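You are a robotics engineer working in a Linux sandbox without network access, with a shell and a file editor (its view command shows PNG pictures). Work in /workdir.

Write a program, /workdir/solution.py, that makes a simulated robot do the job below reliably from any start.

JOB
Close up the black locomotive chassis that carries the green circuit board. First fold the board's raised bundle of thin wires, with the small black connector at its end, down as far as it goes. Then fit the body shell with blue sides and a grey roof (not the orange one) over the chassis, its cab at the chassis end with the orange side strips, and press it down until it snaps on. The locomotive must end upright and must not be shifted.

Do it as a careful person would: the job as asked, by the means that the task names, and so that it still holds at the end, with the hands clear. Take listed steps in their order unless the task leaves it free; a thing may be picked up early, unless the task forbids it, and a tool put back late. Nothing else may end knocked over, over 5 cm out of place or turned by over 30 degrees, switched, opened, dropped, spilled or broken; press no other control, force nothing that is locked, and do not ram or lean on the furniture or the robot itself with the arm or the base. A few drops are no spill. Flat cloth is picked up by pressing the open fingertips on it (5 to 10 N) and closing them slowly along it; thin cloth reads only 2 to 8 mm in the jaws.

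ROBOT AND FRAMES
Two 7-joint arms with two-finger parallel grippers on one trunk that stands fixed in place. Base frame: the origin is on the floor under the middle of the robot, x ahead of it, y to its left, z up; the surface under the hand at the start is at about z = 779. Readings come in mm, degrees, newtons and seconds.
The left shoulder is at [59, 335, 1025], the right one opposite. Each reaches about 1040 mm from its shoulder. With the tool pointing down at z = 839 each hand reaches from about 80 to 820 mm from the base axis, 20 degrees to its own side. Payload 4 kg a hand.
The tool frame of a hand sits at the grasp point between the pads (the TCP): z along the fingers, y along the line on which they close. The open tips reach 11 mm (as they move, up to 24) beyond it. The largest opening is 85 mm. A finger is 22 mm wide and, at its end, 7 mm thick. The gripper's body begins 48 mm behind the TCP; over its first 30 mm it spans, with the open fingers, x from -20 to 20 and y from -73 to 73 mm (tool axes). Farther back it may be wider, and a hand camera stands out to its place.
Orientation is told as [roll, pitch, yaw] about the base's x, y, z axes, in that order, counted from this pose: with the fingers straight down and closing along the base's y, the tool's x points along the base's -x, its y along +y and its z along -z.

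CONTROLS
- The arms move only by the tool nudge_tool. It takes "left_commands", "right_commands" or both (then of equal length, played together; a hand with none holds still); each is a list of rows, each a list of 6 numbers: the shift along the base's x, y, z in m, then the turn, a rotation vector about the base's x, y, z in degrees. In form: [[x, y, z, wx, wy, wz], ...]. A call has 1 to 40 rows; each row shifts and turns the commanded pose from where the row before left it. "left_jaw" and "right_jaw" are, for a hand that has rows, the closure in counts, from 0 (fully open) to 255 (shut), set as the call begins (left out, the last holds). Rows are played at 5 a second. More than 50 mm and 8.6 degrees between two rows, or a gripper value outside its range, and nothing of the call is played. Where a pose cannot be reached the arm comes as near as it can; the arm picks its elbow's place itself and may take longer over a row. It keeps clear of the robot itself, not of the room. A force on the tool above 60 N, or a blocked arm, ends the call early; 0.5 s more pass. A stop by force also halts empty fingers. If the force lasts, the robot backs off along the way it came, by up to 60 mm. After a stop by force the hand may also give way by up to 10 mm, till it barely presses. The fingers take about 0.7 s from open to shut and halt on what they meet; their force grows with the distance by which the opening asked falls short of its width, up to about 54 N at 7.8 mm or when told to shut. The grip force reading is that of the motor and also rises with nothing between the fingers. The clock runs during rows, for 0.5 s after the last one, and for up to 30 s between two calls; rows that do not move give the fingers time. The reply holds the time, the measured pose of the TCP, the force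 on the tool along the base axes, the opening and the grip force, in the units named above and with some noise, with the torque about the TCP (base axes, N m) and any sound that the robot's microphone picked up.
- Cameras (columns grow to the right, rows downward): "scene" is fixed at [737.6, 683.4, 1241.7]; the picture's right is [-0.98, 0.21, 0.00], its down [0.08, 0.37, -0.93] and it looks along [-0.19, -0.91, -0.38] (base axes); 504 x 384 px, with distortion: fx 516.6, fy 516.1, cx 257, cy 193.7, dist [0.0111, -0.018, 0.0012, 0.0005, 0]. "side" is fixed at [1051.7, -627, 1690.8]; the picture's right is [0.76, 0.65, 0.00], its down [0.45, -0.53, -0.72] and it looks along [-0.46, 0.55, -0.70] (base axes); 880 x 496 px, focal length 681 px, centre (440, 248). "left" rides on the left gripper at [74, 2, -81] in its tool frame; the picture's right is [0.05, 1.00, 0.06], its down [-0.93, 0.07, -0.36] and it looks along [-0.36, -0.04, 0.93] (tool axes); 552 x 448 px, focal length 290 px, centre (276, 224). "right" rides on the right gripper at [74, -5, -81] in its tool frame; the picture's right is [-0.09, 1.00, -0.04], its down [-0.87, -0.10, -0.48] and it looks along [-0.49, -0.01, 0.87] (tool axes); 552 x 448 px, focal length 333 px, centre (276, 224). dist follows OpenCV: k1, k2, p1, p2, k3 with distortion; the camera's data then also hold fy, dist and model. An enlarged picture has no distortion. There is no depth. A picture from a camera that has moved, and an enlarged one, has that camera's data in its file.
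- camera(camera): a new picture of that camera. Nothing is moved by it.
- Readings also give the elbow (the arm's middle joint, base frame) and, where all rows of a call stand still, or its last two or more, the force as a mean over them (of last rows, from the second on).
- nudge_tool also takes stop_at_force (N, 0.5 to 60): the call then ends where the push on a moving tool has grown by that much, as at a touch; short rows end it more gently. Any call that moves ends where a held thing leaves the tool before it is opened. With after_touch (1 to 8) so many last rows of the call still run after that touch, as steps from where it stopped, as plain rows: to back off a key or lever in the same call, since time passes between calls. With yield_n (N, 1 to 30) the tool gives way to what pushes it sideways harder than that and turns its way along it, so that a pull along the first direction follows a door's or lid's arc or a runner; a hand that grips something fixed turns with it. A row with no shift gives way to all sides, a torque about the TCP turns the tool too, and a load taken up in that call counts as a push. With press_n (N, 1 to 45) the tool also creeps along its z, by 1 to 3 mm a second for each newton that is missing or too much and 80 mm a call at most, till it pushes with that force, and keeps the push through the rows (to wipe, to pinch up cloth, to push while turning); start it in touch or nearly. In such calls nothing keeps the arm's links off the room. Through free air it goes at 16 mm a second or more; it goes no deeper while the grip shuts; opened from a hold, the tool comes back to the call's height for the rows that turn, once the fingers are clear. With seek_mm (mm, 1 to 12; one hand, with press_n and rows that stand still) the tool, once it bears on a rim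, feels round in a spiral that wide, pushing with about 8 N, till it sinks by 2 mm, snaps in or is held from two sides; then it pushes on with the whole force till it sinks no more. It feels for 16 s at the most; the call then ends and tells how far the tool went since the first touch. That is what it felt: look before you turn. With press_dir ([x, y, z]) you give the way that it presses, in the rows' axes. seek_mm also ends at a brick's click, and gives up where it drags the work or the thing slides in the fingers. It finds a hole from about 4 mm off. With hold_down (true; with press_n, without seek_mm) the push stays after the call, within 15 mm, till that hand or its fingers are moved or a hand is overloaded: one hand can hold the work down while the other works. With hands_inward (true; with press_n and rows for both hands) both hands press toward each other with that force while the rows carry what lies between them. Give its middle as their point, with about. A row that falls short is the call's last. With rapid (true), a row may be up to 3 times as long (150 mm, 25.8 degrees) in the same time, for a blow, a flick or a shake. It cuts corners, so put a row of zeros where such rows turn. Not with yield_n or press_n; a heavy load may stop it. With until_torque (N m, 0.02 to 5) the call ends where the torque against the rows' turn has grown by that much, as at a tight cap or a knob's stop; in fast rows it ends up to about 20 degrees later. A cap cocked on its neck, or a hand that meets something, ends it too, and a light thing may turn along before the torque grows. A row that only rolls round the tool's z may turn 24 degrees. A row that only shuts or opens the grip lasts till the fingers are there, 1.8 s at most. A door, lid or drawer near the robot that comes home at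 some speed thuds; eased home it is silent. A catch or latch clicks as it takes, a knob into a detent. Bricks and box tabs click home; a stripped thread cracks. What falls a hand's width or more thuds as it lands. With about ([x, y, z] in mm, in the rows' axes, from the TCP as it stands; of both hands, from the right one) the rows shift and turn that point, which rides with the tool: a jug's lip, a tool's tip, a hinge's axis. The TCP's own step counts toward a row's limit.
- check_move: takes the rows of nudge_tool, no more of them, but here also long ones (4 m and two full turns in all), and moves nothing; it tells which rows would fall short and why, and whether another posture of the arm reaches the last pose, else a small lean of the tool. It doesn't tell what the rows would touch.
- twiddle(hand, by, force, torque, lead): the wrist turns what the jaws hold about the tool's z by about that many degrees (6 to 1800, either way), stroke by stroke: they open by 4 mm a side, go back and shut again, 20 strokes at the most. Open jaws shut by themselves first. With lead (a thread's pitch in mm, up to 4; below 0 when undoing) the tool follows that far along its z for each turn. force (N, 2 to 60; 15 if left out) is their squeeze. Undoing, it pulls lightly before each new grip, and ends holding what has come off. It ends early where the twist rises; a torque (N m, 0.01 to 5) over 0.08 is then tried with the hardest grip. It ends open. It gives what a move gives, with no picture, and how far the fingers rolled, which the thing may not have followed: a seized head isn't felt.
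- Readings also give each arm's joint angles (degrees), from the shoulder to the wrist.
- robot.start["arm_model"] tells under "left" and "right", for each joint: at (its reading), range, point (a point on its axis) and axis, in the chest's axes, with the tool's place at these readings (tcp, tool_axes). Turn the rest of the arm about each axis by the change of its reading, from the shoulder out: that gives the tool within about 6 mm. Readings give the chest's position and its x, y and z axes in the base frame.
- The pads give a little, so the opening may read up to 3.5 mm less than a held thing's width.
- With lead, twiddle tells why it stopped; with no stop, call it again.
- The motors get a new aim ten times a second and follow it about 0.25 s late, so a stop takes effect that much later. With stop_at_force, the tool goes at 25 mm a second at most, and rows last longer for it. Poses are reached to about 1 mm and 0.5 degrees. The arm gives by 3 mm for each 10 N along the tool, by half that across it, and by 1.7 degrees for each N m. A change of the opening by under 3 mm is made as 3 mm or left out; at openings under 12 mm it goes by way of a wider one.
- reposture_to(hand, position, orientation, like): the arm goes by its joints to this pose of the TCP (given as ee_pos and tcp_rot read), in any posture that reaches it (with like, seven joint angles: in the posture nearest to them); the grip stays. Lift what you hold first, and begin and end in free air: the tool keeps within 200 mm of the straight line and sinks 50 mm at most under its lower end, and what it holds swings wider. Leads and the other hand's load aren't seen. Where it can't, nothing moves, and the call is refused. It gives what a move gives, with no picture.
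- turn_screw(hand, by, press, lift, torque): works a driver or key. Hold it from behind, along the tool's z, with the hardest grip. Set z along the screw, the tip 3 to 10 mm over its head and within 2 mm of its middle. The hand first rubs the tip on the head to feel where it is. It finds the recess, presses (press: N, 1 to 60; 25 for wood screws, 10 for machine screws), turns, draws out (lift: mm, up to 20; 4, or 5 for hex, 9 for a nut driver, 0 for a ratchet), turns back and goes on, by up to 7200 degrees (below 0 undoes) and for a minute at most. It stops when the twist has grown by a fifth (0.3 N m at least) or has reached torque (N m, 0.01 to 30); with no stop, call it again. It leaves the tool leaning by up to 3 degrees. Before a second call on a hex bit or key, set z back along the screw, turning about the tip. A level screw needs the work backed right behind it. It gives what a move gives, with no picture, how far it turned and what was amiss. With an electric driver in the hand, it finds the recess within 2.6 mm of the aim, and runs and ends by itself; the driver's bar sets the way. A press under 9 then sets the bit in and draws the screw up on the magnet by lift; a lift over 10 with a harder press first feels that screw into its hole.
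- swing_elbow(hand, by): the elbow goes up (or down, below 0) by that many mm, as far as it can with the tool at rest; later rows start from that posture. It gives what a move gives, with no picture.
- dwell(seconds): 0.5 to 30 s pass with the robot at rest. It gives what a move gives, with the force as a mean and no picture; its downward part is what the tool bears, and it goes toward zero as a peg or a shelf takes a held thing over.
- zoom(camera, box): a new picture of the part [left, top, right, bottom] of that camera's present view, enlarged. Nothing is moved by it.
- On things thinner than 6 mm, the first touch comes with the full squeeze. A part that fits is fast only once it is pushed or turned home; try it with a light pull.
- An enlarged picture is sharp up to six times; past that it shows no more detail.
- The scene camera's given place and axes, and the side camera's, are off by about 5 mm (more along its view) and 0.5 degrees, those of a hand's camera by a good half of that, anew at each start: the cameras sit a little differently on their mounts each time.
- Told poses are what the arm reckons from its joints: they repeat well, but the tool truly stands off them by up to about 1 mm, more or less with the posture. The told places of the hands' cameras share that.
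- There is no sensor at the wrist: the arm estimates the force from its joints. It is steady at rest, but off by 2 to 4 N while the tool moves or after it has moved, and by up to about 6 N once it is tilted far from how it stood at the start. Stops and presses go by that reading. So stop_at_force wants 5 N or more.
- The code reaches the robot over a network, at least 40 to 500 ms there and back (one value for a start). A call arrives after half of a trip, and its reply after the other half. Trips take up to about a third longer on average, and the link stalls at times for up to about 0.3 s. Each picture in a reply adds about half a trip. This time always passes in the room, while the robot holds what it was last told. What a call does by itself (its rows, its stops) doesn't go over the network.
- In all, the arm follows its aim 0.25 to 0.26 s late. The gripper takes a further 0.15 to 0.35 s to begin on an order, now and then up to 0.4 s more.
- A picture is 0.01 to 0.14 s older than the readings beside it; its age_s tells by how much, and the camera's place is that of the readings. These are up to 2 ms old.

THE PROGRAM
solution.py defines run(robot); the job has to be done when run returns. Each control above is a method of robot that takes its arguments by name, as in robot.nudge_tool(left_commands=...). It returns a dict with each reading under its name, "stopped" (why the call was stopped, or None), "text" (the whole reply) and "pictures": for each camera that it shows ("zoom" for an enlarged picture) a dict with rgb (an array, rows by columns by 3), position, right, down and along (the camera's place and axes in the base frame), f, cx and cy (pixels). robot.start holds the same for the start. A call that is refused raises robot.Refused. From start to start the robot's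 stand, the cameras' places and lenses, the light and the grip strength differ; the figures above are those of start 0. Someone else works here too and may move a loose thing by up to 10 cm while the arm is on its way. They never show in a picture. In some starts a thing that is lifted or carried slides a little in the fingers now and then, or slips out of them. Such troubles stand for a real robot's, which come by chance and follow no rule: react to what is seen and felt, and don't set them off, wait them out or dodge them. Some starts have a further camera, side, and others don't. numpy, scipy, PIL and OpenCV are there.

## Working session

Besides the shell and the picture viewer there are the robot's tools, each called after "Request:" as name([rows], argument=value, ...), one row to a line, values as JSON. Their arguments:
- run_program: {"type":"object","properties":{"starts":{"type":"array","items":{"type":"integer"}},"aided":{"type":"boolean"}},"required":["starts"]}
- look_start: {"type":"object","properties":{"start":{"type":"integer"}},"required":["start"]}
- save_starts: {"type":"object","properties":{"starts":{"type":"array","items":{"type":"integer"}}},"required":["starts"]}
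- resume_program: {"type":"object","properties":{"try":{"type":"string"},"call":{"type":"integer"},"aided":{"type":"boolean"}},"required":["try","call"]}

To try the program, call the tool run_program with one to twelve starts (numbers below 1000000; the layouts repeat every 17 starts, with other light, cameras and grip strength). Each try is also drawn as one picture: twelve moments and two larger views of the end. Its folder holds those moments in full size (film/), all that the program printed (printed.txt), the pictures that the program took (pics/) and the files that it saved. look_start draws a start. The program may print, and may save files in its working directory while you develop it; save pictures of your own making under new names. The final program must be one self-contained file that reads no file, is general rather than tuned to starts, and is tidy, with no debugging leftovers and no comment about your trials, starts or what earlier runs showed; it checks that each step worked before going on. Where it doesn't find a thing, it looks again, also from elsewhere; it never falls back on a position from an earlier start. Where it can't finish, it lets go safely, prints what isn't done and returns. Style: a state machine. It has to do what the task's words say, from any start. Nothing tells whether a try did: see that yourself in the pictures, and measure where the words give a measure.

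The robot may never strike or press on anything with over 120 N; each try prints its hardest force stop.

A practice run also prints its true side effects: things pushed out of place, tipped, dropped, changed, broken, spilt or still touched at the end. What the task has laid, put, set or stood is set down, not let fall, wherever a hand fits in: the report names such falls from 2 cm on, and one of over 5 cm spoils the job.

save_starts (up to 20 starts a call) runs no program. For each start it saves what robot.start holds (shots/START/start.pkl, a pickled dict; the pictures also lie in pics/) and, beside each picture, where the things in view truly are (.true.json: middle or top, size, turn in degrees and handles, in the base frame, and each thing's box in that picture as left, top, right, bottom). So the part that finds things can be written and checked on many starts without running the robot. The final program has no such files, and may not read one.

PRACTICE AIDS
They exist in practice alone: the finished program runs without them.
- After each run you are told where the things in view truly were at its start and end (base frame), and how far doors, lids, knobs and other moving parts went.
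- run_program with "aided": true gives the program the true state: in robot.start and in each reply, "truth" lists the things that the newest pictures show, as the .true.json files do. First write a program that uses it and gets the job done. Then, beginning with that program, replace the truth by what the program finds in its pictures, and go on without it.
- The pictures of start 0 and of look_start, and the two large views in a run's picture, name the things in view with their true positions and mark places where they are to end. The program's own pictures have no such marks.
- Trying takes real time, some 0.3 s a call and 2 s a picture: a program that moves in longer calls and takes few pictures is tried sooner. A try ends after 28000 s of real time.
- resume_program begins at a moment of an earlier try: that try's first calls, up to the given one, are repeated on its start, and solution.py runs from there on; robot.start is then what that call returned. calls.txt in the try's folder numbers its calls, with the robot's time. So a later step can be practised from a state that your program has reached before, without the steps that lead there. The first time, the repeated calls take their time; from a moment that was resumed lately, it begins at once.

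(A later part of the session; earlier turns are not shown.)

```bash
cd /workdir && cat dev/parts/c_job.py
```

```text
# ------------------------------------------------------------------- the job

BENCH_HEIGHT = 779                      # nominal, for the first search only
WORK_AREA = (700, 50)
SEARCH_OFFSETS = ((0, 0), (-130, 0), (130, 0), (0, 220), (0, -220), (-200, 220), (-200, -220), (0, 440))

# Position, yaw and joint angles from which each wrist can make the turns that the job needs.
LEFT_POSTURE = ([470, 200, 1100], 20, [-10, 20, -30, 80, 10, 85, 130])
RIGHT_POSTURE = ([330, -420, 1100], -165, [-45, 10, -30, 95, 0, 80, 30])

# Close-ups (x, y, z, radius) in a thing's own frame.
CHASSIS_SPOTS = [(x, 10, 8, 42) for x in (-66, 0, 66)]
HARNESS_SPOTS = [(55, 5, 15, 42)]
SHELL_SPOTS = [(-54, 0, 28, 46)]
HELD_SHELL_SPOTS = [(-52, 0, 34, 44)]
FALLEN_SHELL_SPOTS = [(-54, 0, 20, 52)]

# How far a guessed pose may be off.
ROUGHLY_KNOWN = (10, 10, 10, 0.7, 0.7, 5)
STANDING = (5, 5, 1.5, 0.1, 0.1, 3)
LYING = (5, 5, 1.5, 5, 1, 3)
BETWEEN_PADS = (10, 2, 10, 0.1, 10, 1)
OVER_CHASSIS = (2, 0.3, 3, 0.1, 0.1, 0.1)

FROM_THE_SIDE = turn(z=-90) @ turn(y=-30)       # the hand against the chassis, to look and to fold
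FINGERTIP = shift(-4, 0, -24)                   # the spot on the shut fingers that folds the harness
FINGER_EDGE = shift(11, 0, -24)                 # their lowest edge when the wrist leans
CONNECTOR_EDGE = (19, 0, 4.5)                   # where the harness is pushed
GRIP_POINT = shift(-6, 0, 33)                   # on the shell
LEANS = (25, 32, 39, 45, 50)                    # of the wrist toward the cab; more lean reaches farther
TRUCK_OFFSET = 64                               # from the middle; the roof is pressed over each truck
PRESS_LIMIT = 54
FINGER_ROOM = 62                                # between the middles of shell and chassis, for a grip

# Heights of the shell's rim above its seat.
CARRY_HEIGHT, HOVER_HEIGHT, PAST_BOARD_HEIGHT, ON_CLIPS_HEIGHT = 42, 34, 12, 3.5
# The rim clears the circuit board, then the walkways, by about half a mm. These are the
# sideways shifts (and turns) to try in order while it lands on them.
BOARD_OFFSETS = ((0.55, 0), (0.8, 0), (0.2, 0), (1.2, 0), (0.55, 0.3), (0.55, -0.3), (-0.3, 0))
WALKWAY_OFFSETS = (0.15, -0.2, 0.5, -0.6, 0.9)


class State(Enum):
    GET_READY = auto()
    FIND_CHASSIS = auto()
    SURVEY_CHASSIS = auto()
    CHECK_HARNESS = auto()
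    FOLD_HARNESS = auto()
    FIND_SHELL = auto()
    DRAW_SHELL_CLEAR = auto()
    STAND_SHELL_UP = auto()
    PICK_SHELL = auto()
    SIGHT_SEAT = auto()
    LOWER_SHELL = auto()
    SEAT_SHELL = auto()
    CHECK_FIT = auto()
    PRESS_SHELL = auto()
    WITHDRAW = auto()
    DONE = auto()


class Job:
    """Each state is the method of its name, which gives the next state."""

    # How often a state may be entered before the job is given up.
    VISITS = {State.FIND_SHELL: 50, State.STAND_SHELL_UP: 25, State.PICK_SHELL: 25,
              State.SIGHT_SEAT: 30, State.LOWER_SHELL: 20}
    USUAL_VISITS = 8

    def __init__(self, robot):
        self.robot = robot
        self.hand, self.other_hand = Hand(robot, "left"), Hand(robot, "right")
        self.eye = Eye(robot, self.hand)
        self.visits = dict.fromkeys(State, 0)
        self.sightings = []
        self.chassis = None             # poses in the base frame, as last seen
        self.shell = None
        self.bench_spot = None          # where the shell was first found
        self.lie = None                 # of the shell, when it has fallen over
        self.lean = None
        self.held = None                # the shell in the hand, as last seen
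        self.slope = None               # of the harness, as last seen
        self.push_slope = None          # where the last push on it was aimed
        self.resisted_pushes = 0
        self.folded = False
        self.fitted = False

    def run(self):
        state = State.GET_READY
        while state is not State.DONE:
            self.visits[state] += 1
            if self.visits[state] > self.VISITS.get(state, self.USUAL_VISITS):
                state = State.WITHDRAW
            try:
                state = getattr(self, state.name.lower())()
            except self.robot.Refused as refusal:
                print("The robot refused a call:", refusal)
                state = State.DONE if state is State.WITHDRAW else State.WITHDRAW
        if not self.folded:
            print("Not done: the wire bundle is not folded down.")
        if not self.fitted:
            print("Not done: the blue shell is not snapped onto the chassis.")

    # ---- looking

    def overlook(self, x, y, z):
        view = self.eye.viewpoint(shift(x, y, z) @ turn(y=-15), 420)
        return self.hand.reaches(view) and self.hand.move(view, jaw=SHUT, rest=2)

    def scan(self, models, middle, height):
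        """Look over the bench, from middle outward, and yield which model may stand where."""
        for offset in SEARCH_OFFSETS:
            if self.overlook(*np.add(middle, offset), height):
                for model in models:
                    for rough in self.eye.candidates(model, height):
                        yield model, rough

    def look(self, model, guess, spots, doubt):
        return self.eye.measure(self.eye.close_ups(guess, spots), model, guess, doubt)

    def side_view(self, swing=0):
        return self.eye.viewpoint(self.chassis @ shift(z=10) @ turn(y=swing) @ FROM_THE_SIDE, 205)

    def top_view(self):
        """Beside the chassis, with the hand turned as it will be for the fit."""
        distance = 175 / np.cos(np.radians(self.lean) - Eye.GAZE)
        return self.eye.viewpoint(self.chassis @ shift(z=10) @ turn(y=self.lean), distance, aside=85)

    def on_bench(self, pose):
        return self.eye.onto_level(pose, self.bench_height)

    def update_chassis(self, pictures, landmarks):
        seen = self.eye.measure(pictures, CHASSIS, self.chassis, STANDING)
        if seen.landmarks >= landmarks:
            self.chassis = levelled(self.eye.pose_of(seen))
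        return seen.landmarks >= landmarks

    def update_shell(self, guess):
        seen = self.look(SHELL, guess, SHELL_SPOTS, STANDING)
        if seen.landmarks >= 5:
            self.shell = levelled(self.eye.pose_of(seen))
        return seen.landmarks >= 5

    def update_fallen_shell(self, rough):
        """Look squarely at what may be the fallen shell, and see how it lies."""
        if not self.overlook(*rough[:3, 3]):
            return False
        likeness, guess, lie = self.eye.identify(LIES.values(), rough)
        seen = self.look(lie.model, self.on_bench(guess) @ lie.pitch, FALLEN_SHELL_SPOTS, LYING)
        if likeness < 0.6 or seen.landmarks < 3:
            return False
        self.lie, self.shell = lie, self.on_bench(self.eye.pose_of(seen))
        return True

    def update_held(self):
        """See how the shell sits in the fingers, where it may have slid or swung."""
        if not self.hand.holds(HOOD_WIDTH):
            return False
        guess = self.hand.pose @ self.held
        pictures = self.eye.close_ups(guess, HELD_SHELL_SPOTS)
        for swing in (0, -8, 8, -16, 16):
            for slide in (0, -6, 6, -12, 12):
                trial = guess @ GRIP_POINT @ turn(y=swing) @ shift(slide) @ inv(GRIP_POINT)
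                seen = self.eye.measure(pictures, SHELL, trial, BETWEEN_PADS)
                if seen.landmarks >= 5:
                    self.held = inv(self.hand.pose) @ self.eye.pose_of(seen)
                    return True
                if len(pictures) == 1:
                    pictures.append(self.eye.zoom(apply(guess, HELD_SHELL_SPOTS[0][:3]), 75))
        return False

    # ---- handling

    @property
    def grasp(self):
        """The hand on the shell, as planned."""
        return GRIP_POINT @ turn(y=self.lean)

    def seat(self, height=0.0, aside=0.0, spin=0.0):
        """The hand's pose that has the held shell this far off its seat."""
        return self.chassis @ shift(0, aside, height) @ turn(z=spin) @ inv(self.held)

    def off_track(self, pose):
        """How far a pose lies from the chassis's centre line, toward the robot."""
        return (inv(self.chassis) @ pose)[1, 3]

    def rim_height(self):
        return (inv(self.chassis) @ self.hand.pose @ self.held)[2, 3]

    @property
    def snapped(self):
        return "snap" in self.hand.sounds + self.other_hand.sounds

    @property
    def bench_height(self):
        return self.chassis[2, 3] - DECK_HEIGHT

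    @property
    def clear_height(self):
        return self.chassis[2, 3] + CARRY_HEIGHT + GRIP_POINT[2, 3]

    def rise_clear(self):
        return self.hand.rise_to(self.clear_height)

    def take_hold(self):
        """Come down round the shell and grip it, provided it stays where it was seen."""
        if not (self.hand.travel(shift(z=70) @ self.shell @ self.grasp, jaw=OPEN)
                and self.update_shell(self.shell)):
            return False
        expected = self.shell
        if not (self.hand.move(shift(z=35) @ expected @ self.grasp, CARRY)
                and self.hand.move(expected @ self.grasp, SLOW, rest=1, stop_at_force=TOUCH + 2)
                and self.update_shell(expected) and norm(to_twist(inv(expected) @ self.shell)) < 4):
            return False
        self.held = inv(self.grasp)
        return self.hand.grip(HOOD_WIDTH)

    def let_go(self):
        if self.held is not None:
            self.hand.set_jaw(AJAR)
            self.held = None
        self.rise_clear()

    def put_back(self):
        """Stand the shell, if it is still held, where it was found."""
        if self.hand.holds(HOOD_WIDTH):
            place = self.bench_spot @ inv(self.held)
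            self.rise_clear()
            if self.hand.move(shift(z=self.hand.aim[2, 3] - place[2, 3]) @ place, CARRY):
                self.hand.move(place, SLOW, stop_at_force=TOUCH)
        self.let_go()
        return State.FIND_SHELL

    # ---- states

    def get_ready(self):
        ready = [self.other_hand.take_posture(*RIGHT_POSTURE), self.hand.take_posture(*LEFT_POSTURE)]
        return State.FIND_CHASSIS if all(ready) else State.GET_READY

    def find_chassis(self):
        for _, rough in self.scan([CHASSIS], WORK_AREA, BENCH_HEIGHT + DECK_HEIGHT):
            seen = self.look(CHASSIS, self.eye.align(CHASSIS, rough), CHASSIS_SPOTS, ROUGHLY_KNOWN)
            if seen.landmarks >= 10:
                self.sightings = [seen]
                self.chassis = levelled(self.eye.pose_of(seen))
                return State.SURVEY_CHASSIS
        return State.WITHDRAW

    def survey_chassis(self):
        """See the chassis from three directions, which also tells how the camera sits."""
        with_margin = shift(x=12, z=CARRY_HEIGHT) @ self.chassis @ GRIP_POINT
        self.lean = next((lean for lean in LEANS if self.hand.reaches(with_margin @ turn(y=lean))), LEANS[-1])
        for view in (self.side_view(), self.side_view(swing=35), self.top_view()):
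            self.hand.travel(view)
            pictures = self.eye.close_ups(self.chassis, CHASSIS_SPOTS)
            seen = self.eye.measure(pictures, CHASSIS, self.chassis, ROUGHLY_KNOWN)
            if seen.landmarks < 9:
                seen = self.eye.measure(pictures, CHASSIS, self.eye.align(CHASSIS, self.chassis), ROUGHLY_KNOWN)
            self.sightings.append(seen)
            correction, chassis, disagreement = calibrate(self.sightings)
            if seen.landmarks < 9 or disagreement > 6:
                self.rise_clear()
                return State.FIND_CHASSIS
            self.eye.correction, self.chassis = correction, chassis
        return State.CHECK_HARNESS

    def check_harness(self):
        self.hand.travel(self.eye.viewpoint(self.chassis @ shift(50, 0, 15) @ FROM_THE_SIDE, 170), jaw=SHUT)
        pictures = self.eye.close_ups(self.chassis, HARNESS_SPOTS)
        if not self.update_chassis(pictures, 6):
            return State.FIND_CHASSIS
        hinge = inv(self.eye.place_of(pictures[0])) @ self.chassis @ HINGE
        self.slope = harness_slope(pictures[0], hinge)
        goes_no_farther = self.resisted_pushes >= 2 or self.visits[State.FOLD_HARNESS] >= 4
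        self.folded = FOLDED_SLOPE - self.slope <= (6 if self.folded or goes_no_farther else 2)
        return State.FIND_SHELL if self.folded else State.FOLD_HARNESS

    def fold_harness(self):
        """Push the connector down along its arc with the shut fingertips. The first push
        stops short, and the later ones add what was seen to be missing."""
        def on_connector(slope):
            edge = apply(HINGE @ turn(y=slope), CONNECTOR_EDGE)
            return self.chassis @ shift(*edge - (1.5, 0, 0)) @ FROM_THE_SIDE @ inv(FINGERTIP)

        if self.push_slope is None:
            aim = FOLDED_SLOPE - 8
        else:
            aim = self.push_slope + min(FOLDED_SLOPE - self.slope, 12)
        self.hand.move(shift(z=20) @ on_connector(self.slope), CARRY)
        slopes = [*np.arange(self.slope - 10, aim - 15, 30), aim]
        if all(self.hand.feel_toward(on_connector(slope), force=10) for slope in slopes):
            self.push_slope = aim
        else:
            self.resisted_pushes += 1
        self.hand.move(shift(z=30) @ self.hand.aim, CARRY)
        return State.CHECK_HARNESS

    def find_shell(self):
        """It may stand anywhere, or have fallen over near where it was."""
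        self.rise_clear()
        middle = self.chassis[:2, 3] - (180, 0) if self.shell is None else self.shell[:2, 3]
        for model, rough in self.scan([SHELL, LIES[90].model, LIES[180].model], middle, self.bench_height):
            if model is SHELL:
                found = self.update_shell(self.on_bench(self.eye.align(SHELL, rough)))
            else:
                found = (norm(rough[:2, 3] - middle) < 250 and self.off_track(rough) > 20
                         and self.update_fallen_shell(self.on_bench(rough)))
            if found and 0 < self.off_track(self.shell) < FINGER_ROOM:
                return State.DRAW_SHELL_CLEAR
            if found:
                self.bench_spot = levelled(self.shell) if self.bench_spot is None else self.bench_spot
                return State.PICK_SHELL if model is SHELL else State.STAND_SHELL_UP
        return State.WITHDRAW

    def draw_shell_clear(self):
        """Make room for a grip: slide the shell away from the chassis under the shut fingertips.
        They bear on its trailing edge, so that it doesn't roll."""
        away, distance = self.chassis[:3, 1], FINGER_ROOM + 14 - self.off_track(self.shell)
        edge = shift(*-10 * away) @ levelled(self.shell) @ shift(z=ROOF_HEIGHT)
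        on_edge = edge @ turn(y=self.lean) @ inv(FINGER_EDGE)
        if (self.hand.travel(shift(z=60) @ on_edge, jaw=SHUT)
                and self.hand.move(shift(z=12) @ on_edge, SLOW, stop_at_force=TOUCH + 2)
                and not self.hand.feel_toward(shift(z=-14) @ on_edge)):
            self.hand.move(shift(z=-2) @ self.hand.aim, CREEP)
            self.hand.move(shift(*distance * away) @ self.hand.aim, SLOW)
        return State.FIND_SHELL

    def stand_shell_up(self):
        """Roll the fallen shell a quarter turn toward upright: grip it and lean it on an edge,
        then loosen the jaws and draw back level, so that the upper finger tips it on."""
        lie = self.lie
        for spin, lean in product((0, 30), (0, 20, 36)):
            grasp = SHELL_MIDDLE @ turn(x=-lie.roll) @ shift(11, 0, -1.5) @ turn(y=lean) @ inv(FINGER_EDGE)
            lying = self.shell @ lie.pose @ grasp
            on_edge, drawn_back = (self.bench_spot @ turn(z=spin) @ offset @ lie.on_edge @ grasp
                                   for offset in (shift(), shift(0, 38 * np.sign(lie.roll), 5)))
            if self.hand.reaches(shift(z=70) @ lying) and self.hand.reaches(drawn_back):
                break
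        if (self.hand.travel(shift(z=70) @ lying, jaw=WIDE)
                and self.hand.move(shift(z=30) @ lying, CARRY)
                and self.hand.move(lying, SLOW, stop_at_force=TOUCH + 2)):
            way = (shift(z=15) @ lying, shift(z=12) @ on_edge, on_edge)
            if self.hand.grip(lie.width) and all(self.hand.move(target, 2 * SLOW) for target in way):
                self.hand.set_jaw(lie.width + 4.7)
                self.hand.move(drawn_back, SLOW)
            self.hand.set_jaw(lie.width + 14)
        return State.FIND_SHELL

    def pick_shell(self):
        if self.take_hold() and self.rise_clear():
            return State.SIGHT_SEAT
        return self.put_back()

    def sight_seat(self):
        if not (self.rise_clear() and self.hand.move(self.top_view(), CARRY, rest=2) and self.update_held()):
            return self.put_back()
        if not self.update_chassis(self.eye.close_ups(self.chassis, CHASSIS_SPOTS), 8):
            self.put_back()
            return State.FIND_CHASSIS
        if not self.hand.move(self.seat(CARRY_HEIGHT, aside=50), CARRY):
            return self.put_back()
        return State.LOWER_SHELL

    def lower_shell(self):
        """Line the shell up and feel it down over the circuit board."""
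        attempt = self.visits[State.LOWER_SHELL]
        offset = BOARD_OFFSETS[(attempt - 1) % len(BOARD_OFFSETS)]
        if not (self.hand.move(self.seat(CARRY_HEIGHT, *offset), CARRY, rest=1) and self.update_held()
                and self.hand.settle(self.seat(HOVER_HEIGHT, *offset))):
            return self.put_back()
        self.hand.feel_toward(self.seat(PAST_BOARD_HEIGHT, *offset))
        if self.rim_height() < PAST_BOARD_HEIGHT + 4:
            return State.SEAT_SHELL
        self.hand.rise_to(self.seat(HOVER_HEIGHT)[2, 3], SLOW)
        return State.LOWER_SHELL if attempt % 2 else State.SIGHT_SEAT

    def seat_shell(self):
        """Feel the shell down between the walkways until it rests on its clips."""
        for aside in WALKWAY_OFFSETS:
            self.hand.feel_toward(self.seat(PAST_BOARD_HEIGHT - 2, aside))
            self.hand.feel_toward(self.seat(-0.5, aside))
            if not self.update_held() or self.snapped or self.rim_height() < ON_CLIPS_HEIGHT:
                self.hand.move(shift(z=(self.seat() - self.hand.aim)[2, 3]) @ self.hand.aim, CREEP)
                self.let_go()
                return State.CHECK_FIT
            self.hand.settle(self.seat(PAST_BOARD_HEIGHT, aside))
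        self.hand.rise_to(self.seat(HOVER_HEIGHT)[2, 3], SLOW)
        return State.SIGHT_SEAT

    def check_fit(self):
        """See from the side how high the shell stands on the chassis."""
        for swing in (0, 20):
            self.hand.travel(self.side_view(swing), jaw=SHUT)
            pictures = self.eye.close_ups(self.chassis, CHASSIS_SPOTS + SHELL_SPOTS)
            chassis = self.eye.measure(pictures, CHASSIS, self.chassis, STANDING)
            shell = self.eye.measure(pictures, SHELL, self.eye.pose_of(chassis) @ shift(z=2), OVER_CHASSIS)
            if chassis.landmarks >= 8 and shell.landmarks >= 4:
                break
        else:
            return State.WITHDRAW if self.snapped else State.FIND_SHELL
        self.chassis, self.shell = (levelled(self.eye.pose_of(seen)) for seen in (chassis, shell))
        gap = (inv(chassis.pose) @ shell.pose)[2, 3]
        self.fitted = gap < (1.5 if self.snapped else 0.3 if self.visits[State.PRESS_SHELL] else -1)
        if self.fitted:
            return State.WITHDRAW
        return State.PRESS_SHELL if gap < 2.5 else State.PICK_SHELL

    def press_shell(self):
        """Press both ends of the roof, one with each hand, until the snap."""
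        hands = (self.hand, self.other_hand)
        edges = (shift(TRUCK_OFFSET) @ turn(y=self.lean), shift(-TRUCK_OFFSET) @ turn(z=90) @ turn(y=30))
        for hand, edge in zip(hands, edges):
            on_roof = self.chassis @ shift(z=ROOF_HEIGHT) @ edge @ inv(FINGER_EDGE)
            if not (hand.travel(shift(z=40) @ on_roof, jaw=SHUT)
                    and hand.move(shift(z=10) @ on_roof, SLOW, rest=2, stop_at_force=TOUCH + 4)):
                break
        else:
            pushes = [Push(hand, gap=10) for hand in hands]
            for _ in range(30):
                if self.snapped or sum(push.force for push in pushes) > PRESS_LIMIT:
                    break
                if not any(push.harder() for push in sorted(pushes, key=lambda push: push.force)):
                    break
            for share in (0.5, 1):
                for push in pushes:
                    push.ease(share)
        for hand in hands:
            hand.move(shift(z=30) @ hand.aim, SLOW)
        self.other_hand.move(shift(*RIGHT_POSTURE[0]) @ turn(z=RIGHT_POSTURE[1]))
        return State.CHECK_FIT

    def withdraw(self):
        if self.held is not None:
            self.put_back()
        if self.chassis is not None:
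            for hand, (position, yaw, _) in ((self.other_hand, RIGHT_POSTURE), (self.hand, LEFT_POSTURE)):
                hand.rise_to(self.clear_height)
                hand.move(shift(*position) @ turn(z=yaw))
        return State.DONE


def run(robot):
    Job(robot).run()
```

```bash
cd /workdir && cat dev/parts/b_robot.py
```

```text
# ----------------------------------------------------------------- the robot

WIDE, OPEN, AJAR, SHUT = 57, 48, 35, 0          # jaw openings
SQUEEZE = 3                                     # by which a grip falls short of the thing's width
FAST, CARRY, SLOW, CREEP = 40, 20, 5, 2.5       # mm a row
TOUCH = 6                                       # force that ends a guarded move


class Hand:
    def __init__(self, robot, side):
        self.robot, self.side, self.reply = robot, side, robot.start
        self.aim = self.pose
        self.sounds = ""

    @property
    def pose(self):
        """At the TCP, with z toward the wrist and y along the line on which the jaws close."""
        roll, pitch, yaw = self.reply[self.side + "_tcp_rot"]
        return shift(*self.reply[self.side + "_ee_pos"]) @ turn(z=yaw) @ turn(y=pitch) @ turn(x=roll)

    @property
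    def force(self):
        return np.array(self.reply[self.side + "_force"])

    def plan(self, target, step):
        """The rows to target, and where they truly end: the robot takes them to a tenth of
        a mm and of a degree, so each row makes up for the rounding of the one before."""
        travel, angle = target[:3, 3] - self.aim[:3, 3], to_twist(target @ inv(self.aim))[3:]
        count = max(1, int(np.ceil(max(norm(travel), 5 * norm(angle)) / step)))
        rows, end = [], self.aim
        for left in range(count, 0, -1):
            row = np.round(np.r_[target[:3, 3] - end[:3, 3], to_twist(target @ inv(end))[3:]] / left, 1)
            end = shift(*end[:3, 3] + row[:3]) @ turn(*row[3:]) @ shift(*-end[:3, 3]) @ end
            rows.append(np.r_[row[:3] / 1000, row[3:]].tolist())
        return rows, end

    def reaches(self, target):
        reply = self.robot.check_move(**{self.side + "_commands": self.plan(target, 3 * FAST)[0]})
        return "fall short" not in reply["text"]

    def move(self, target, step=FAST, jaw=None, rest=0, **options):
        """Go straight to target and stay for rest rows. Tells whether nothing cut that short."""
        rows, end = self.plan(target, step)
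        rows += [[0.0] * 6] * rest
        if jaw is not None:
            options[self.side + "_jaw"] = round(255 - 3 * jaw)
        for first in range(0, len(rows), 40):
            self.reply = self.robot.nudge_tool(**{self.side + "_commands": rows[first:first + 40]}, **options)
            self.sounds += str(self.reply.get("heard", ""))
            if "on the row's line" in self.reply["text"]:
                way = end[:3, 3] - self.aim[:3, 3]
                self.aim = shift(*way * ((self.pose - end)[:3, 3] @ way) / max(way @ way, 0.01)) @ end
                return False
            if self.reply["stopped"] or "out of reach" in self.reply["text"]:
                print(f"A move of the {self.side} hand ended early:", self.reply["stopped"] or "out of reach")
                self.aim = self.pose
                return False
        self.aim = end
        return True

    def travel(self, target, step=FAST, jaw=None):
        """Go to target and come to rest; nearer the trunk where the straight way is out of reach."""
        if not self.reaches(target):
            for waypoint in (self.aim, target):
                self.move(shift(x=-100) @ waypoint, step)
        return self.move(target, step, jaw, rest=2)

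    def take_posture(self, position, yaw, joints):
        """Point straight down at position, with the arm near these joint angles."""
        target = shift(*position) @ turn(z=yaw)
        try:
            self.reply = self.robot.reposture_to(hand=self.side, position=position,
                                                 orientation=[0, 0, yaw], like=joints)
        except self.robot.Refused:
            self.move(shift(*position - self.aim[:3, 3]) @ self.aim)
            return False
        self.aim = self.pose if self.reply["stopped"] else target
        return not self.reply["stopped"]

    def set_jaw(self, opening):
        self.move(self.aim, jaw=opening, rest=6)

    def holds(self, width):
        opening, squeeze = self.reply[self.side + "_width"], self.reply[self.side + "_finger_force"]
        return abs(opening - width) < 3.5 and squeeze > 4

    def grip(self, width):
        self.set_jaw(width - SQUEEZE)
        return self.holds(width)

    def rise_to(self, height, step=CARRY):
        return self.aim[2, 3] > height - 1 or self.move(shift(z=height - self.aim[2, 3]) @ self.aim, step)

    def settle(self, target):
        """Reach target with an exact heading. Every turn ends a little off, so nod till one is good."""
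        for nod in (0, *(0.1, -0.1) * 5):
            if not self.move(target @ turn(y=nod), SLOW):
                return False
            miss = to_twist(self.pose @ inv(target))[3:]
            if abs(miss[2]) < 0.12 and norm(miss) < 0.4:
                break
        return True

    def feel_toward(self, target, force=TOUCH):
        """Creep to target's place without turning. Tells whether nothing was in the way."""
        return self.move(shift(*(target - self.aim)[:3, 3]) @ self.aim, CREEP, stop_at_force=force)


class Push:
    """A downward push that a hand builds up in steps, on what lies just under its fingertips."""

    STEP, MOST_GIVE = 3, 29

    def __init__(self, hand, gap):
        self.hand, self.line, self.free_force = hand, hand.pose, hand.force
        hand.feel_toward(shift(z=-gap - 2) @ hand.aim)

    @property
    def force(self):
        return (self.hand.force - self.free_force)[2]

    def harder(self):
        """Tells whether it could. The arm gives sideways too, which is steered against."""
        give, drift = (self.hand.aim - self.hand.pose)[:3, 3], (self.hand.pose - self.line)[:2, 3]
        steer = give[:2] * self.STEP / max(-give[2], 6) - 0.7 * drift
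        return (norm(give) < self.MOST_GIVE and norm(drift) < 3
                and self.hand.move(shift(*steer, -self.STEP) @ self.hand.aim, rest=1))

    def ease(self, share):
        give = (self.hand.aim - self.hand.pose)[:3, 3]
        self.hand.move(shift(*-share * give) @ self.hand.aim, SLOW)


class Eye:
    """The camera on a hand. It takes and gives poses in the base frame."""

    GAZE = np.radians(18)       # from the fingers' direction to the middle of the view they leave free

    def __init__(self, robot, hand):
        self.robot, self.hand = robot, hand
        self.lens = self.picture()
        self.told_mount = inv(hand.pose) @ self.lens.camera
        self.correction = np.eye(4)

    def viewpoint(self, target, distance, aside=0.0):
        """The hand's pose, turned like target, that has target's origin in free view."""
        line = np.array([distance * np.sin(self.GAZE), -aside, -distance * np.cos(self.GAZE)])
        return target @ shift(*-line - (self.told_mount @ self.correction)[:3, 3])

    def picture(self):
        return Picture(self.robot.camera(camera=self.hand.side)["pictures"][self.hand.side])

    def zoom(self, point, radius):
        """A picture of what lies within radius of a point."""
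        point = apply(inv(self.hand.pose @ self.told_mount @ self.correction), point)
        share = 2 * radius * self.lens.focal / max(point[2], 1) / self.lens.size.min()
        half = np.clip(share, 1 / 6, 1) * self.lens.size / 2
        middle = np.clip(self.lens.project(point), half, self.lens.size - half)
        box = np.r_[middle - half, middle + half].round().astype(int).tolist()
        return Picture(self.robot.zoom(camera=self.hand.side, box=box)["pictures"]["zoom"])

    def close_ups(self, pose, spots):
        return [self.zoom(apply(pose, spot[:3]), spot[3]) for spot in spots]

    def place_of(self, view):
        return view.camera @ self.correction

    def pose_of(self, sighting):
        return self.place_of(sighting) @ sighting.pose

    def candidates(self, model, height):
        """Where in the present view the model may stand at this height, the likeliest first."""
        picture = self.picture()
        camera = self.place_of(picture)
        poses = []
        for likeness, pose in search(picture, model, inv(camera) @ shift(*camera[:2, 3], height)):
            if likeness > 0.4 and all(norm(to_twist(inv(pose) @ other)) > 25 for other in poses):
                poses.append(pose)
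        return [camera @ pose for pose in poses[:3]]

    def align(self, model, rough):
        picture = self.zoom(rough[:3, 3], 130)
        camera = self.place_of(picture)
        return camera @ align(picture, model, inv(camera) @ rough, 20)[1]

    def identify(self, lies, rough):
        """Of the lies, the one most like the thing near rough: its likeness, its pose and itself."""
        picture = self.zoom(rough[:3, 3], 150)
        camera = self.place_of(picture)
        likeness, pose, lie = ranked((*align(picture, lie.model, inv(camera) @ rough @ turn(z=spin), 35), lie)
                                     for lie in lies for spin in (0, 180))[0]
        return likeness, camera @ pose, lie

    def measure(self, pictures, model, guess, doubt):
        return measure(pictures, model, inv(self.place_of(pictures[0])) @ guess, doubt)

    def onto_level(self, pose, height):
        """The pose moved along the line of sight to a known height."""
        line = pose[:3, 3] - (self.hand.pose @ self.told_mount @ self.correction)[:3, 3]
        return shift(*line * (height - pose[2, 3]) / line[2]) @ pose
```

```bash
cd /workdir && cat dev/parts/a_vision.py
```

```text
"""Close up a model locomotive: fold its wire harness, then snap the blue shell on.

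Lengths are in mm, angles in degrees, forces in N. Poses are 4 x 4 matrices.
The left hand does the work and its camera does the looking.
"""
from copy import copy
from dataclasses import dataclass
from enum import Enum, auto
from itertools import product

import cv2
import numpy as np
from numpy.linalg import inv, norm
from scipy.optimize import least_squares
from scipy.spatial.transform import Rotation


# ------------------------------------------------------------------ geometry

def shift(x=0.0, y=0.0, z=0.0):
    pose = np.eye(4)
    pose[:3, 3] = x, y, z
    return pose


def turn(x=0.0, y=0.0, z=0.0):
    """A turn by this rotation vector."""
    pose = np.eye(4)
    pose[:3, :3] = Rotation.from_rotvec([x, y, z], degrees=True).as_matrix()
    return pose


def from_twist(twist):
    return shift(*twist[:3]) @ turn(*twist[3:])


def to_twist(pose):
    return np.r_[pose[:3, 3], Rotation.from_matrix(pose[:3, :3]).as_rotvec(degrees=True)]


def apply(pose, points):
    return np.asarray(points, float) @ pose[:3, :3].T + pose[:3, 3]


def heading(pose):
    return np.degrees(np.arctan2(pose[1, 0], pose[0, 0]))


def grid(counts, step):
    """Points of the xy plane, so many steps to each side of the origin along x and y."""
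    y, x = (np.mgrid[-counts[1]:counts[1], -counts[0]:counts[0]] + 0.5) * step
    return np.dstack([x, y, np.zeros(x.shape)])


# -------------------------------------------------------- what the things are

def tones(rgb):
    """Log brightness and two log colour ratios: exposure and cast only offset them."""
    r, g, b = np.moveaxis(np.log(np.asarray(rgb, np.float32) + 20), -1, 0)
    return np.stack([(r + g + b) / 3, 2 * (r - g), 1.5 * (b - (r + g) / 2)], -1)


class Model:
    """A thing as coloured boxes (x0, x1, y0, y1, z0, z1, colour). Details are boxes drawn only
    in close-ups; landmarks (x, y, z, radius) are places distinct enough to measure by."""

    def __init__(self, boxes, background, details=(), landmarks=()):
        self.plain_count = len(boxes)
        boxes = [*boxes, *details]
        self.corners = np.array([box[:6] for box in boxes], float).reshape(-1, 3, 2).transpose(0, 2, 1)
        self.tones = tones([box[6] for box in boxes] + [background])
        self.landmarks = np.array(landmarks, float)

    def placed(self, pose):
        """The model at a pose that turns it by right angles only."""
        model = copy(self)
        model.corners = apply(pose, self.corners)
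        model.landmarks = np.c_[apply(pose, self.landmarks[:, :3]), self.landmarks[:, 3]]
        return model

    def cast(self, eye, points, detailed=True):
        """For the rays from eye through points: the first box hit (-1 for none), and how
        far along the ray, the point itself being at 1."""
        rays = np.float32(points - eye).reshape(-1, 3).T.copy()
        inverse = 1 / np.where(rays == 0, np.float32(1e-9), rays)
        first = np.full(rays.shape[1], -1)
        nearest = np.full(rays.shape[1], np.inf, np.float32)
        for index, corners in enumerate(self.corners if detailed else self.corners[:self.plain_count]):
            a, b = np.float32(corners - eye)[:, :, None] * inverse
            enter, leave = np.minimum(a, b).max(0), np.maximum(a, b).min(0)
            hit = (enter <= leave) & (leave > 0) & (enter < nearest)
            first[hit], nearest[hit] = index, enter[hit]
        return first.reshape(points.shape[:-1]), nearest.reshape(points.shape[:-1])


def both_sides(x0, x1, y0, y1, *rest):
    return [(x0, x1, y0, y1, *rest), (x0, x1, -y1, -y0, *rest)]


BLACK, SOOT, GREY, LIGHT_GREY, WHITE = ((level,) * 3 for level in (22, 38, 65, 110, 160))
RED, ORANGE, YELLOW, BRASS = (120, 40, 40), (150, 72, 38), (150, 140, 50), (85, 70, 42)
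GREEN, BLUE, LIGHT_BLUE, PURPLE = (70, 100, 80), (30, 62, 80), (55, 100, 128), (65, 42, 100)

# The chassis's origin is where the middle of the shell's rim seats; x points to the cab end.
SILL_MARKS = (-89.95, -73.0, -58.2, -44.15, -27.85, -13.8, 4.9, 21.05, 36.4, 53.75, 71.3, 88.8)
COUPLER_SCREWS = (-95.35, 95.35)
CHASSIS = Model(
    [(-92.5, 92.5, -18, 18, -5.1, 0, SOOT),                     # deck
     (-101, 101, -16, 16, -5.1, -0.5, SOOT),                    # end platforms
     (-100, 100, -16, 16, -20, -5.1, BLACK),                    # pilots, trucks and tank
     (-80, 80, -8.5, 8.5, 0, 10, BLACK),                        # drive
     (-33.5, -18.5, -7.5, 7.5, 2, 14, BRASS),                   # flywheels
     (24.5, 39.5, -7.5, 7.5, 2, 14, BRASS),
     (-18, 24, -8, 8, 10, 23, BLACK),                           # motor
     (-35, 38, -8.5, 8.5, 23.5, 24.9, GREEN),                   # circuit board
     (21.2, 29.8, -5.65, 4.15, 24.9, 26.4, SOOT),               # chip and its label
     (22.2, 28.8, -4.65, 3.15, 26.4, 26.5, WHITE),
     *both_sides(-74.5, -42.5, 12, 17.5, 0, 4.4, SOOT),         # boxes on the walkway
     *both_sides(40.7, 91.7, 11.8, 17.9, 0, 5.2, SOOT),         # cab base and its strips
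     *both_sides(40.7, 91.7, 17.9, 18.1, 0, 5.2, ORANGE)],
    background=(75, 73, 62),
    details=[(-72, -37, 6.3, 7.7, 10, 11.4, RED),               # pickup leads
             (42, 68, -4.7, -3.3, 10, 11.4, RED),
             *((x - 0.7, x + 0.7, -0.7, 0.7, 1.4, 1.5, WHITE) for x in COUPLER_SCREWS),
             *((x - 1.15, x + 1.15, 18, 18.07, -3.05, -1.15, WHITE) for x in SILL_MARKS)],
    landmarks=[*((x, 18.07, -2.1, 1.9) for x in SILL_MARKS),
               *((x, 18.1, 2.6, 3.5) for x in (40.7, 91.7)),
               *((x, 0, 1.5, 1.7) for x in COUPLER_SCREWS),
               (25.5, -0.75, 26.5, 4.8)])


def shell_model(skirt, side, roof):
    """The shell in these colours. Its origin is the middle of its rim; x points to the cab end."""
    slats = np.linspace(-84.8, -46.6, 20)
    return Model(
        [(-92, 92, -11.4, 11.4, 0, 13, skirt),
         (-92, 78, -11.4, 11.4, 13, 32.3, side),                # hood
         (-92, 78, -11.4, 11.4, 32.3, 34, roof),
         (78, 92, -11.4, 11.4, 13, 19.5, side),                 # nose
         (78, 92, -11.4, 11.4, 19.5, 20.5, roof),
         (51, 77.5, -17.3, 17.3, 5.7, 13, skirt),               # cab
         (51, 77.5, -17.3, 17.3, 13, 30, side),
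         (51, 77.5, -17.3, 17.3, 30, 32, roof),
         (-26.35, -17.35, -3, 3, 34, 35.4, SOOT),               # exhaust
         (-91, 91, -10.4, 10.4, -0.1, 0, BLACK),                # open underside
         *both_sides(-86.5, -41.3, 11.4, 11.7, 15.1, 29.7, SOOT),   # grilles
         (-85.5, -45.6, -7.45, 7.45, 34, 34.1, np.multiply(roof, 0.6))],
        background=(140, 140, 140),
        details=[(-85.5, -45.6, -7.45, 7.45, 34.1, 34.2, np.multiply(roof, 0.35)),
                 *((x - 0.25, x + 0.25, -7.3, 7.3, 34.2, 34.3, roof) for x in slats)],
        landmarks=[*((x, y, 34.2, 2.6) for x in (-84.8, -46.6) for y in (-7.45, 7.45)),
                   *((x, y, z, 1.9) for x in (-86.5, -41.3) for y in (-11.2, 11.2) for z in (15.1, 29.7)),
                   (-21.85, 0, 35.4, 6.5)])


SHELL = shell_model(GREY, BLUE, LIGHT_GREY)
SHELL_MIDDLE = shift(z=17)
HOOD_WIDTH, ROOF_HEIGHT = 22.8, 34


class Lie:
    """A way the shell may lie after a fall: rolled onto a side, or onto its roof.
    The model's origin is on the bench."""

    def __init__(self, roll):
        on_side = abs(roll) == 90
        self.roll = roll
        self.width = ROOF_HEIGHT if on_side else HOOD_WIDTH
        self.pitch = turn(y=-2.3 if on_side else 0)             # the wide cab props its end up
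        self.pose = shift(z=15.2 if on_side else 18) @ turn(x=roll) @ inv(SHELL_MIDDLE)
        self.on_edge = shift(z=6.5 if on_side else 33) @ turn(x=roll - 50 * np.sign(roll))
        self.model = (shell_model(LIGHT_GREY, LIGHT_BLUE, GREY) if on_side else SHELL).placed(self.pose)


LIES = {roll: Lie(roll) for roll in (90, -90, 180)}

# The harness as seen from the side. Its origin is its hinge; x points to the connector.
HARNESS = Model(
    [(6, 19, -0.1, 0.1, -1.3, 0, PURPLE),
     (8, 20, -0.1, 0.2, -2.8, -1.6, YELLOW),
     (19, 30, -0.1, 0.1, -3.3, 4.5, BLACK),
     (26.4, 28, 0, 0.2, -1.2, 0.4, LIGHT_GREY)],
    background=SOOT)
HINGE = shift(40, -2, 30)
FOLDED_SLOPE = 36.2                     # how far below level the harness points at its stop
DECK_HEIGHT = 37.3                      # of the chassis's origin above the bench


# -------------------------------------------------------------------- vision

# Standard errors; those of a pose are along, then about, its x, y and z.
LANDMARK_ERROR = 0.07
MOUNT_ERROR = np.array([3, 3, 3, 0.3, 0.3, 0.3])
ARM_ERROR = np.array([0.2, 0.2, 0.2, 0.05, 0.05, 0.05])


class Picture:
    """One picture. It is read at points given in its camera's frame."""

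    def __init__(self, data):
        self.blurred = {0: tones(data["rgb"])}
        self.size = np.array(self.blurred[0].shape[1::-1])
        self.focal = data["f"]
        self.centre = np.array([data["cx"], data["cy"]]) - 0.5
        self.camera = shift(*data["position"])
        axes = np.column_stack([data["right"], data["down"], data["along"]])
        self.camera[:3, :3] = Rotation.from_matrix(axes).as_matrix()

    def project(self, points):
        return self.centre + self.focal * points[..., :2] / np.maximum(points[..., 2:], 1)

    def shows(self, point, radius):
        pixel, margin = self.project(point), radius * self.focal / max(point[2], 1)
        return bool(np.all((pixel > margin) & (pixel < self.size - 1 - margin)))

    def sample(self, points, step):
        """The tones at a grid of points that lie step apart."""
        blur = int(0.5 * step * self.focal / max(points[..., 2].mean(), 50))
        if blur not in self.blurred:
            self.blurred[blur] = cv2.GaussianBlur(self.blurred[0], (0, 0), blur)
        pixels = np.float32(np.clip(self.project(points), -1, self.size))
        return cv2.remap(self.blurred[blur], pixels, None, cv2.INTER_LINEAR, borderMode=cv2.BORDER_REPLICATE)


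def peak_of(scores):
    """The best score and its place, in steps from the middle, finer than a step."""
    scores = np.where(abs(scores) <= 1, scores, 0)
    row, column = np.add(np.unravel_index(scores[1:-1, 1:-1].argmax(), np.subtract(scores.shape, 2)), 1)
    lines = np.array([scores[row, column - 1:column + 2], scores[row - 1:row + 2, column]])
    fraction = (lines[:, 2] - lines[:, 0]) / np.maximum(lines @ [-2, 4, -2], 1e-6)
    return scores[row, column], [column, row] + np.clip(fraction, -0.5, 0.5) - len(scores) // 2


def match(picture, model, pose, plane, size, reach, step):
    """Draw the model at pose onto a patch of a plane (both in the camera's frame), and slide
    the drawing over the picture. Gives the best likeness and the shift that has it.
    Of the background, only a narrow border round the model is compared."""
    slack = int(np.ceil(reach / step)) + 1
    points = apply(plane, grid([round(half / step) + slack for half in size], step))
    to_model = inv(pose)
    boxes, _ = model.cast(to_model[:3, 3], apply(to_model, points[slack:-slack, slack:-slack]), step < 1)
    mask = cv2.dilate(np.uint8(boxes >= 0), np.ones((3, 3)), iterations=int(np.ceil(6 / step)))
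    seen, drawn = (cv2.GaussianBlur(image, (0, 0), 0.8)
                   for image in (picture.sample(points, step), model.tones[boxes]))
    likeness, place = peak_of(cv2.matchTemplate(seen, drawn, cv2.TM_CCOEFF_NORMED, mask=mask))
    return likeness, plane[:3, :2] @ place * step


def match_whole(picture, model, pose, tilt, reach, step):
    """Slide the whole model in a plane tilted about its length. Gives the likeness and the pose."""
    plane = pose @ shift(z=12) @ turn(x=tilt)
    likeness, slide = match(picture, model, pose, plane, (120, 50), reach, step)
    return likeness, shift(*slide) @ pose


def ranked(matches):
    return sorted(matches, key=lambda found: -found[0])


def align(picture, model, pose, reach):
    """Better a rough pose in place, distance and heading. Gives the likeness and the pose."""
    eye = inv(pose)[:3, 3]
    tilt = np.degrees(np.arctan2(-eye[1], eye[2]))
    away = pose[:3, 3] / norm(pose[:3, 3])
    for span in (1, 0.7, 0.4, 0.2):
        trials = (shift(*away * depth * span) @ pose @ turn(z=spin * span)
                  for depth in (-10, 0, 10) for spin in (-4, 0, 4))
        likeness, pose = ranked(match_whole(picture, model, trial, tilt, reach, 1.2) for trial in trials)[0]
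        reach = 6
    return likeness, pose


def search(picture, model, level):
    """The likeliest poses of a model that stands anywhere on a level plane, the best first."""
    found = []
    for spot in grid((6, 6), 130).reshape(-1, 3):
        place = level @ shift(*spot)
        if picture.shows(place[:3, 3], 0) and norm(place[:3, 3]) < 650:
            found += ranked(match_whole(picture, model, place @ turn(z=spin), 0, 85, 3.5)
                            for spin in range(0, 360, 9))[:1]
    return ranked(ranked(align(picture, model, pose @ turn(z=spin), 20) for spin in (0, 180))[0]
                  for _, pose in ranked(found)[:5])


@dataclass
class Sighting:
    """A thing's pose in the frame of a camera, with where that camera was said to be."""
    camera: np.ndarray
    pose: np.ndarray
    covariance: np.ndarray
    landmarks: int


def find_landmarks(pictures, model, pose, reach):
    """The landmarks seen within reach of where the pose has them, and the rays to them."""
    eye = inv(pose)[:3, 3]
    points, rays = [], []
    for *point, radius in model.landmarks[model.cast(eye, model.landmarks[:, :3])[1] > 0.99]:
        place = apply(pose, point)
        showing = [picture for picture in pictures if picture.shows(place, radius + 0.5)]
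        if showing:
            sharpest = max(showing, key=lambda picture: picture.focal)
            likeness, slide = match(sharpest, model, pose, shift(*place), (radius, radius), reach,
                                    max(0.12, reach / 20))
            if likeness > 0.5:
                points.append(point)
                rays.append((place + slide) / place[2])
    return np.reshape(points, (-1, 3)), np.reshape(rays, (-1, 3))


def measure(pictures, model, guess, doubt, reaches=(4, 1.2, 0.8)):
    """Fit a pose to the landmarks in pictures taken from one place.
    doubt tells how far the guess may be off, along and about the model's axes."""
    twist = np.zeros(6)
    for reach in reaches:
        points, rays = find_landmarks(pictures, model, guess @ from_twist(twist), reach)

        def misses(trial):
            places = apply(guess @ from_twist(trial), points)
            return (places - rays * places[:, 2:])[:, :2].ravel() / LANDMARK_ERROR

        for tolerance in np.geomspace(reach, 0.2, 8) / LANDMARK_ERROR:
            miss = misses(twist)
            slopes = np.column_stack([(misses(twist + 0.01 * axis) - miss) / 0.01 for axis in np.eye(6)])
            trust = 1 / (1 + (norm(miss.reshape(-1, 2), axis=1) / tolerance) ** 2) ** 2
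            weighted = slopes.T * trust.repeat(2)
            covariance = inv(weighted @ slopes + np.diag(1 / np.square(doubt)))
            twist -= covariance @ (weighted @ miss + twist / np.square(doubt))
    return Sighting(pictures[0].camera, guess @ from_twist(twist), covariance, int(np.sum(trust > 0.03)))


def levelled(pose):
    return shift(*pose[:3, 3]) @ turn(z=heading(pose))


def calibrate(sightings):
    """From sightings of one level thing: how the camera truly sits against its told place,
    where the thing is, and the worst disagreement, in standard errors."""
    rough = levelled(sightings[-1].camera @ sightings[-1].pose)
    weights = [inv(np.linalg.cholesky(seen.covariance + np.diag(ARM_ERROR ** 2))) for seen in sightings]

    def unpack(values):
        return from_twist(values[:6]), rough @ shift(*values[6:9]) @ turn(z=values[9])

    def misfits(values):
        correction, thing = unpack(values)
        return np.ravel([values[:6] / MOUNT_ERROR,
                         *(weight @ to_twist(inv(seen.camera @ correction @ seen.pose) @ thing)
                           for seen, weight in zip(sightings, weights))])

    fit = least_squares(misfits, np.zeros(10))
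    return *unpack(fit.x), abs(fit.fun).max()


def harness_slope(picture, hinge):
    """How far below level the harness points, given its hinge in the camera's frame."""
    def likeness(slope):
        pose = hinge @ turn(y=slope)
        return match(picture, HARNESS, pose, pose @ shift(18) @ turn(x=90), (12, 5), 0, 0.2)[0]

    return max(np.arange(-65, 50, 0.5), key=likeness)
```

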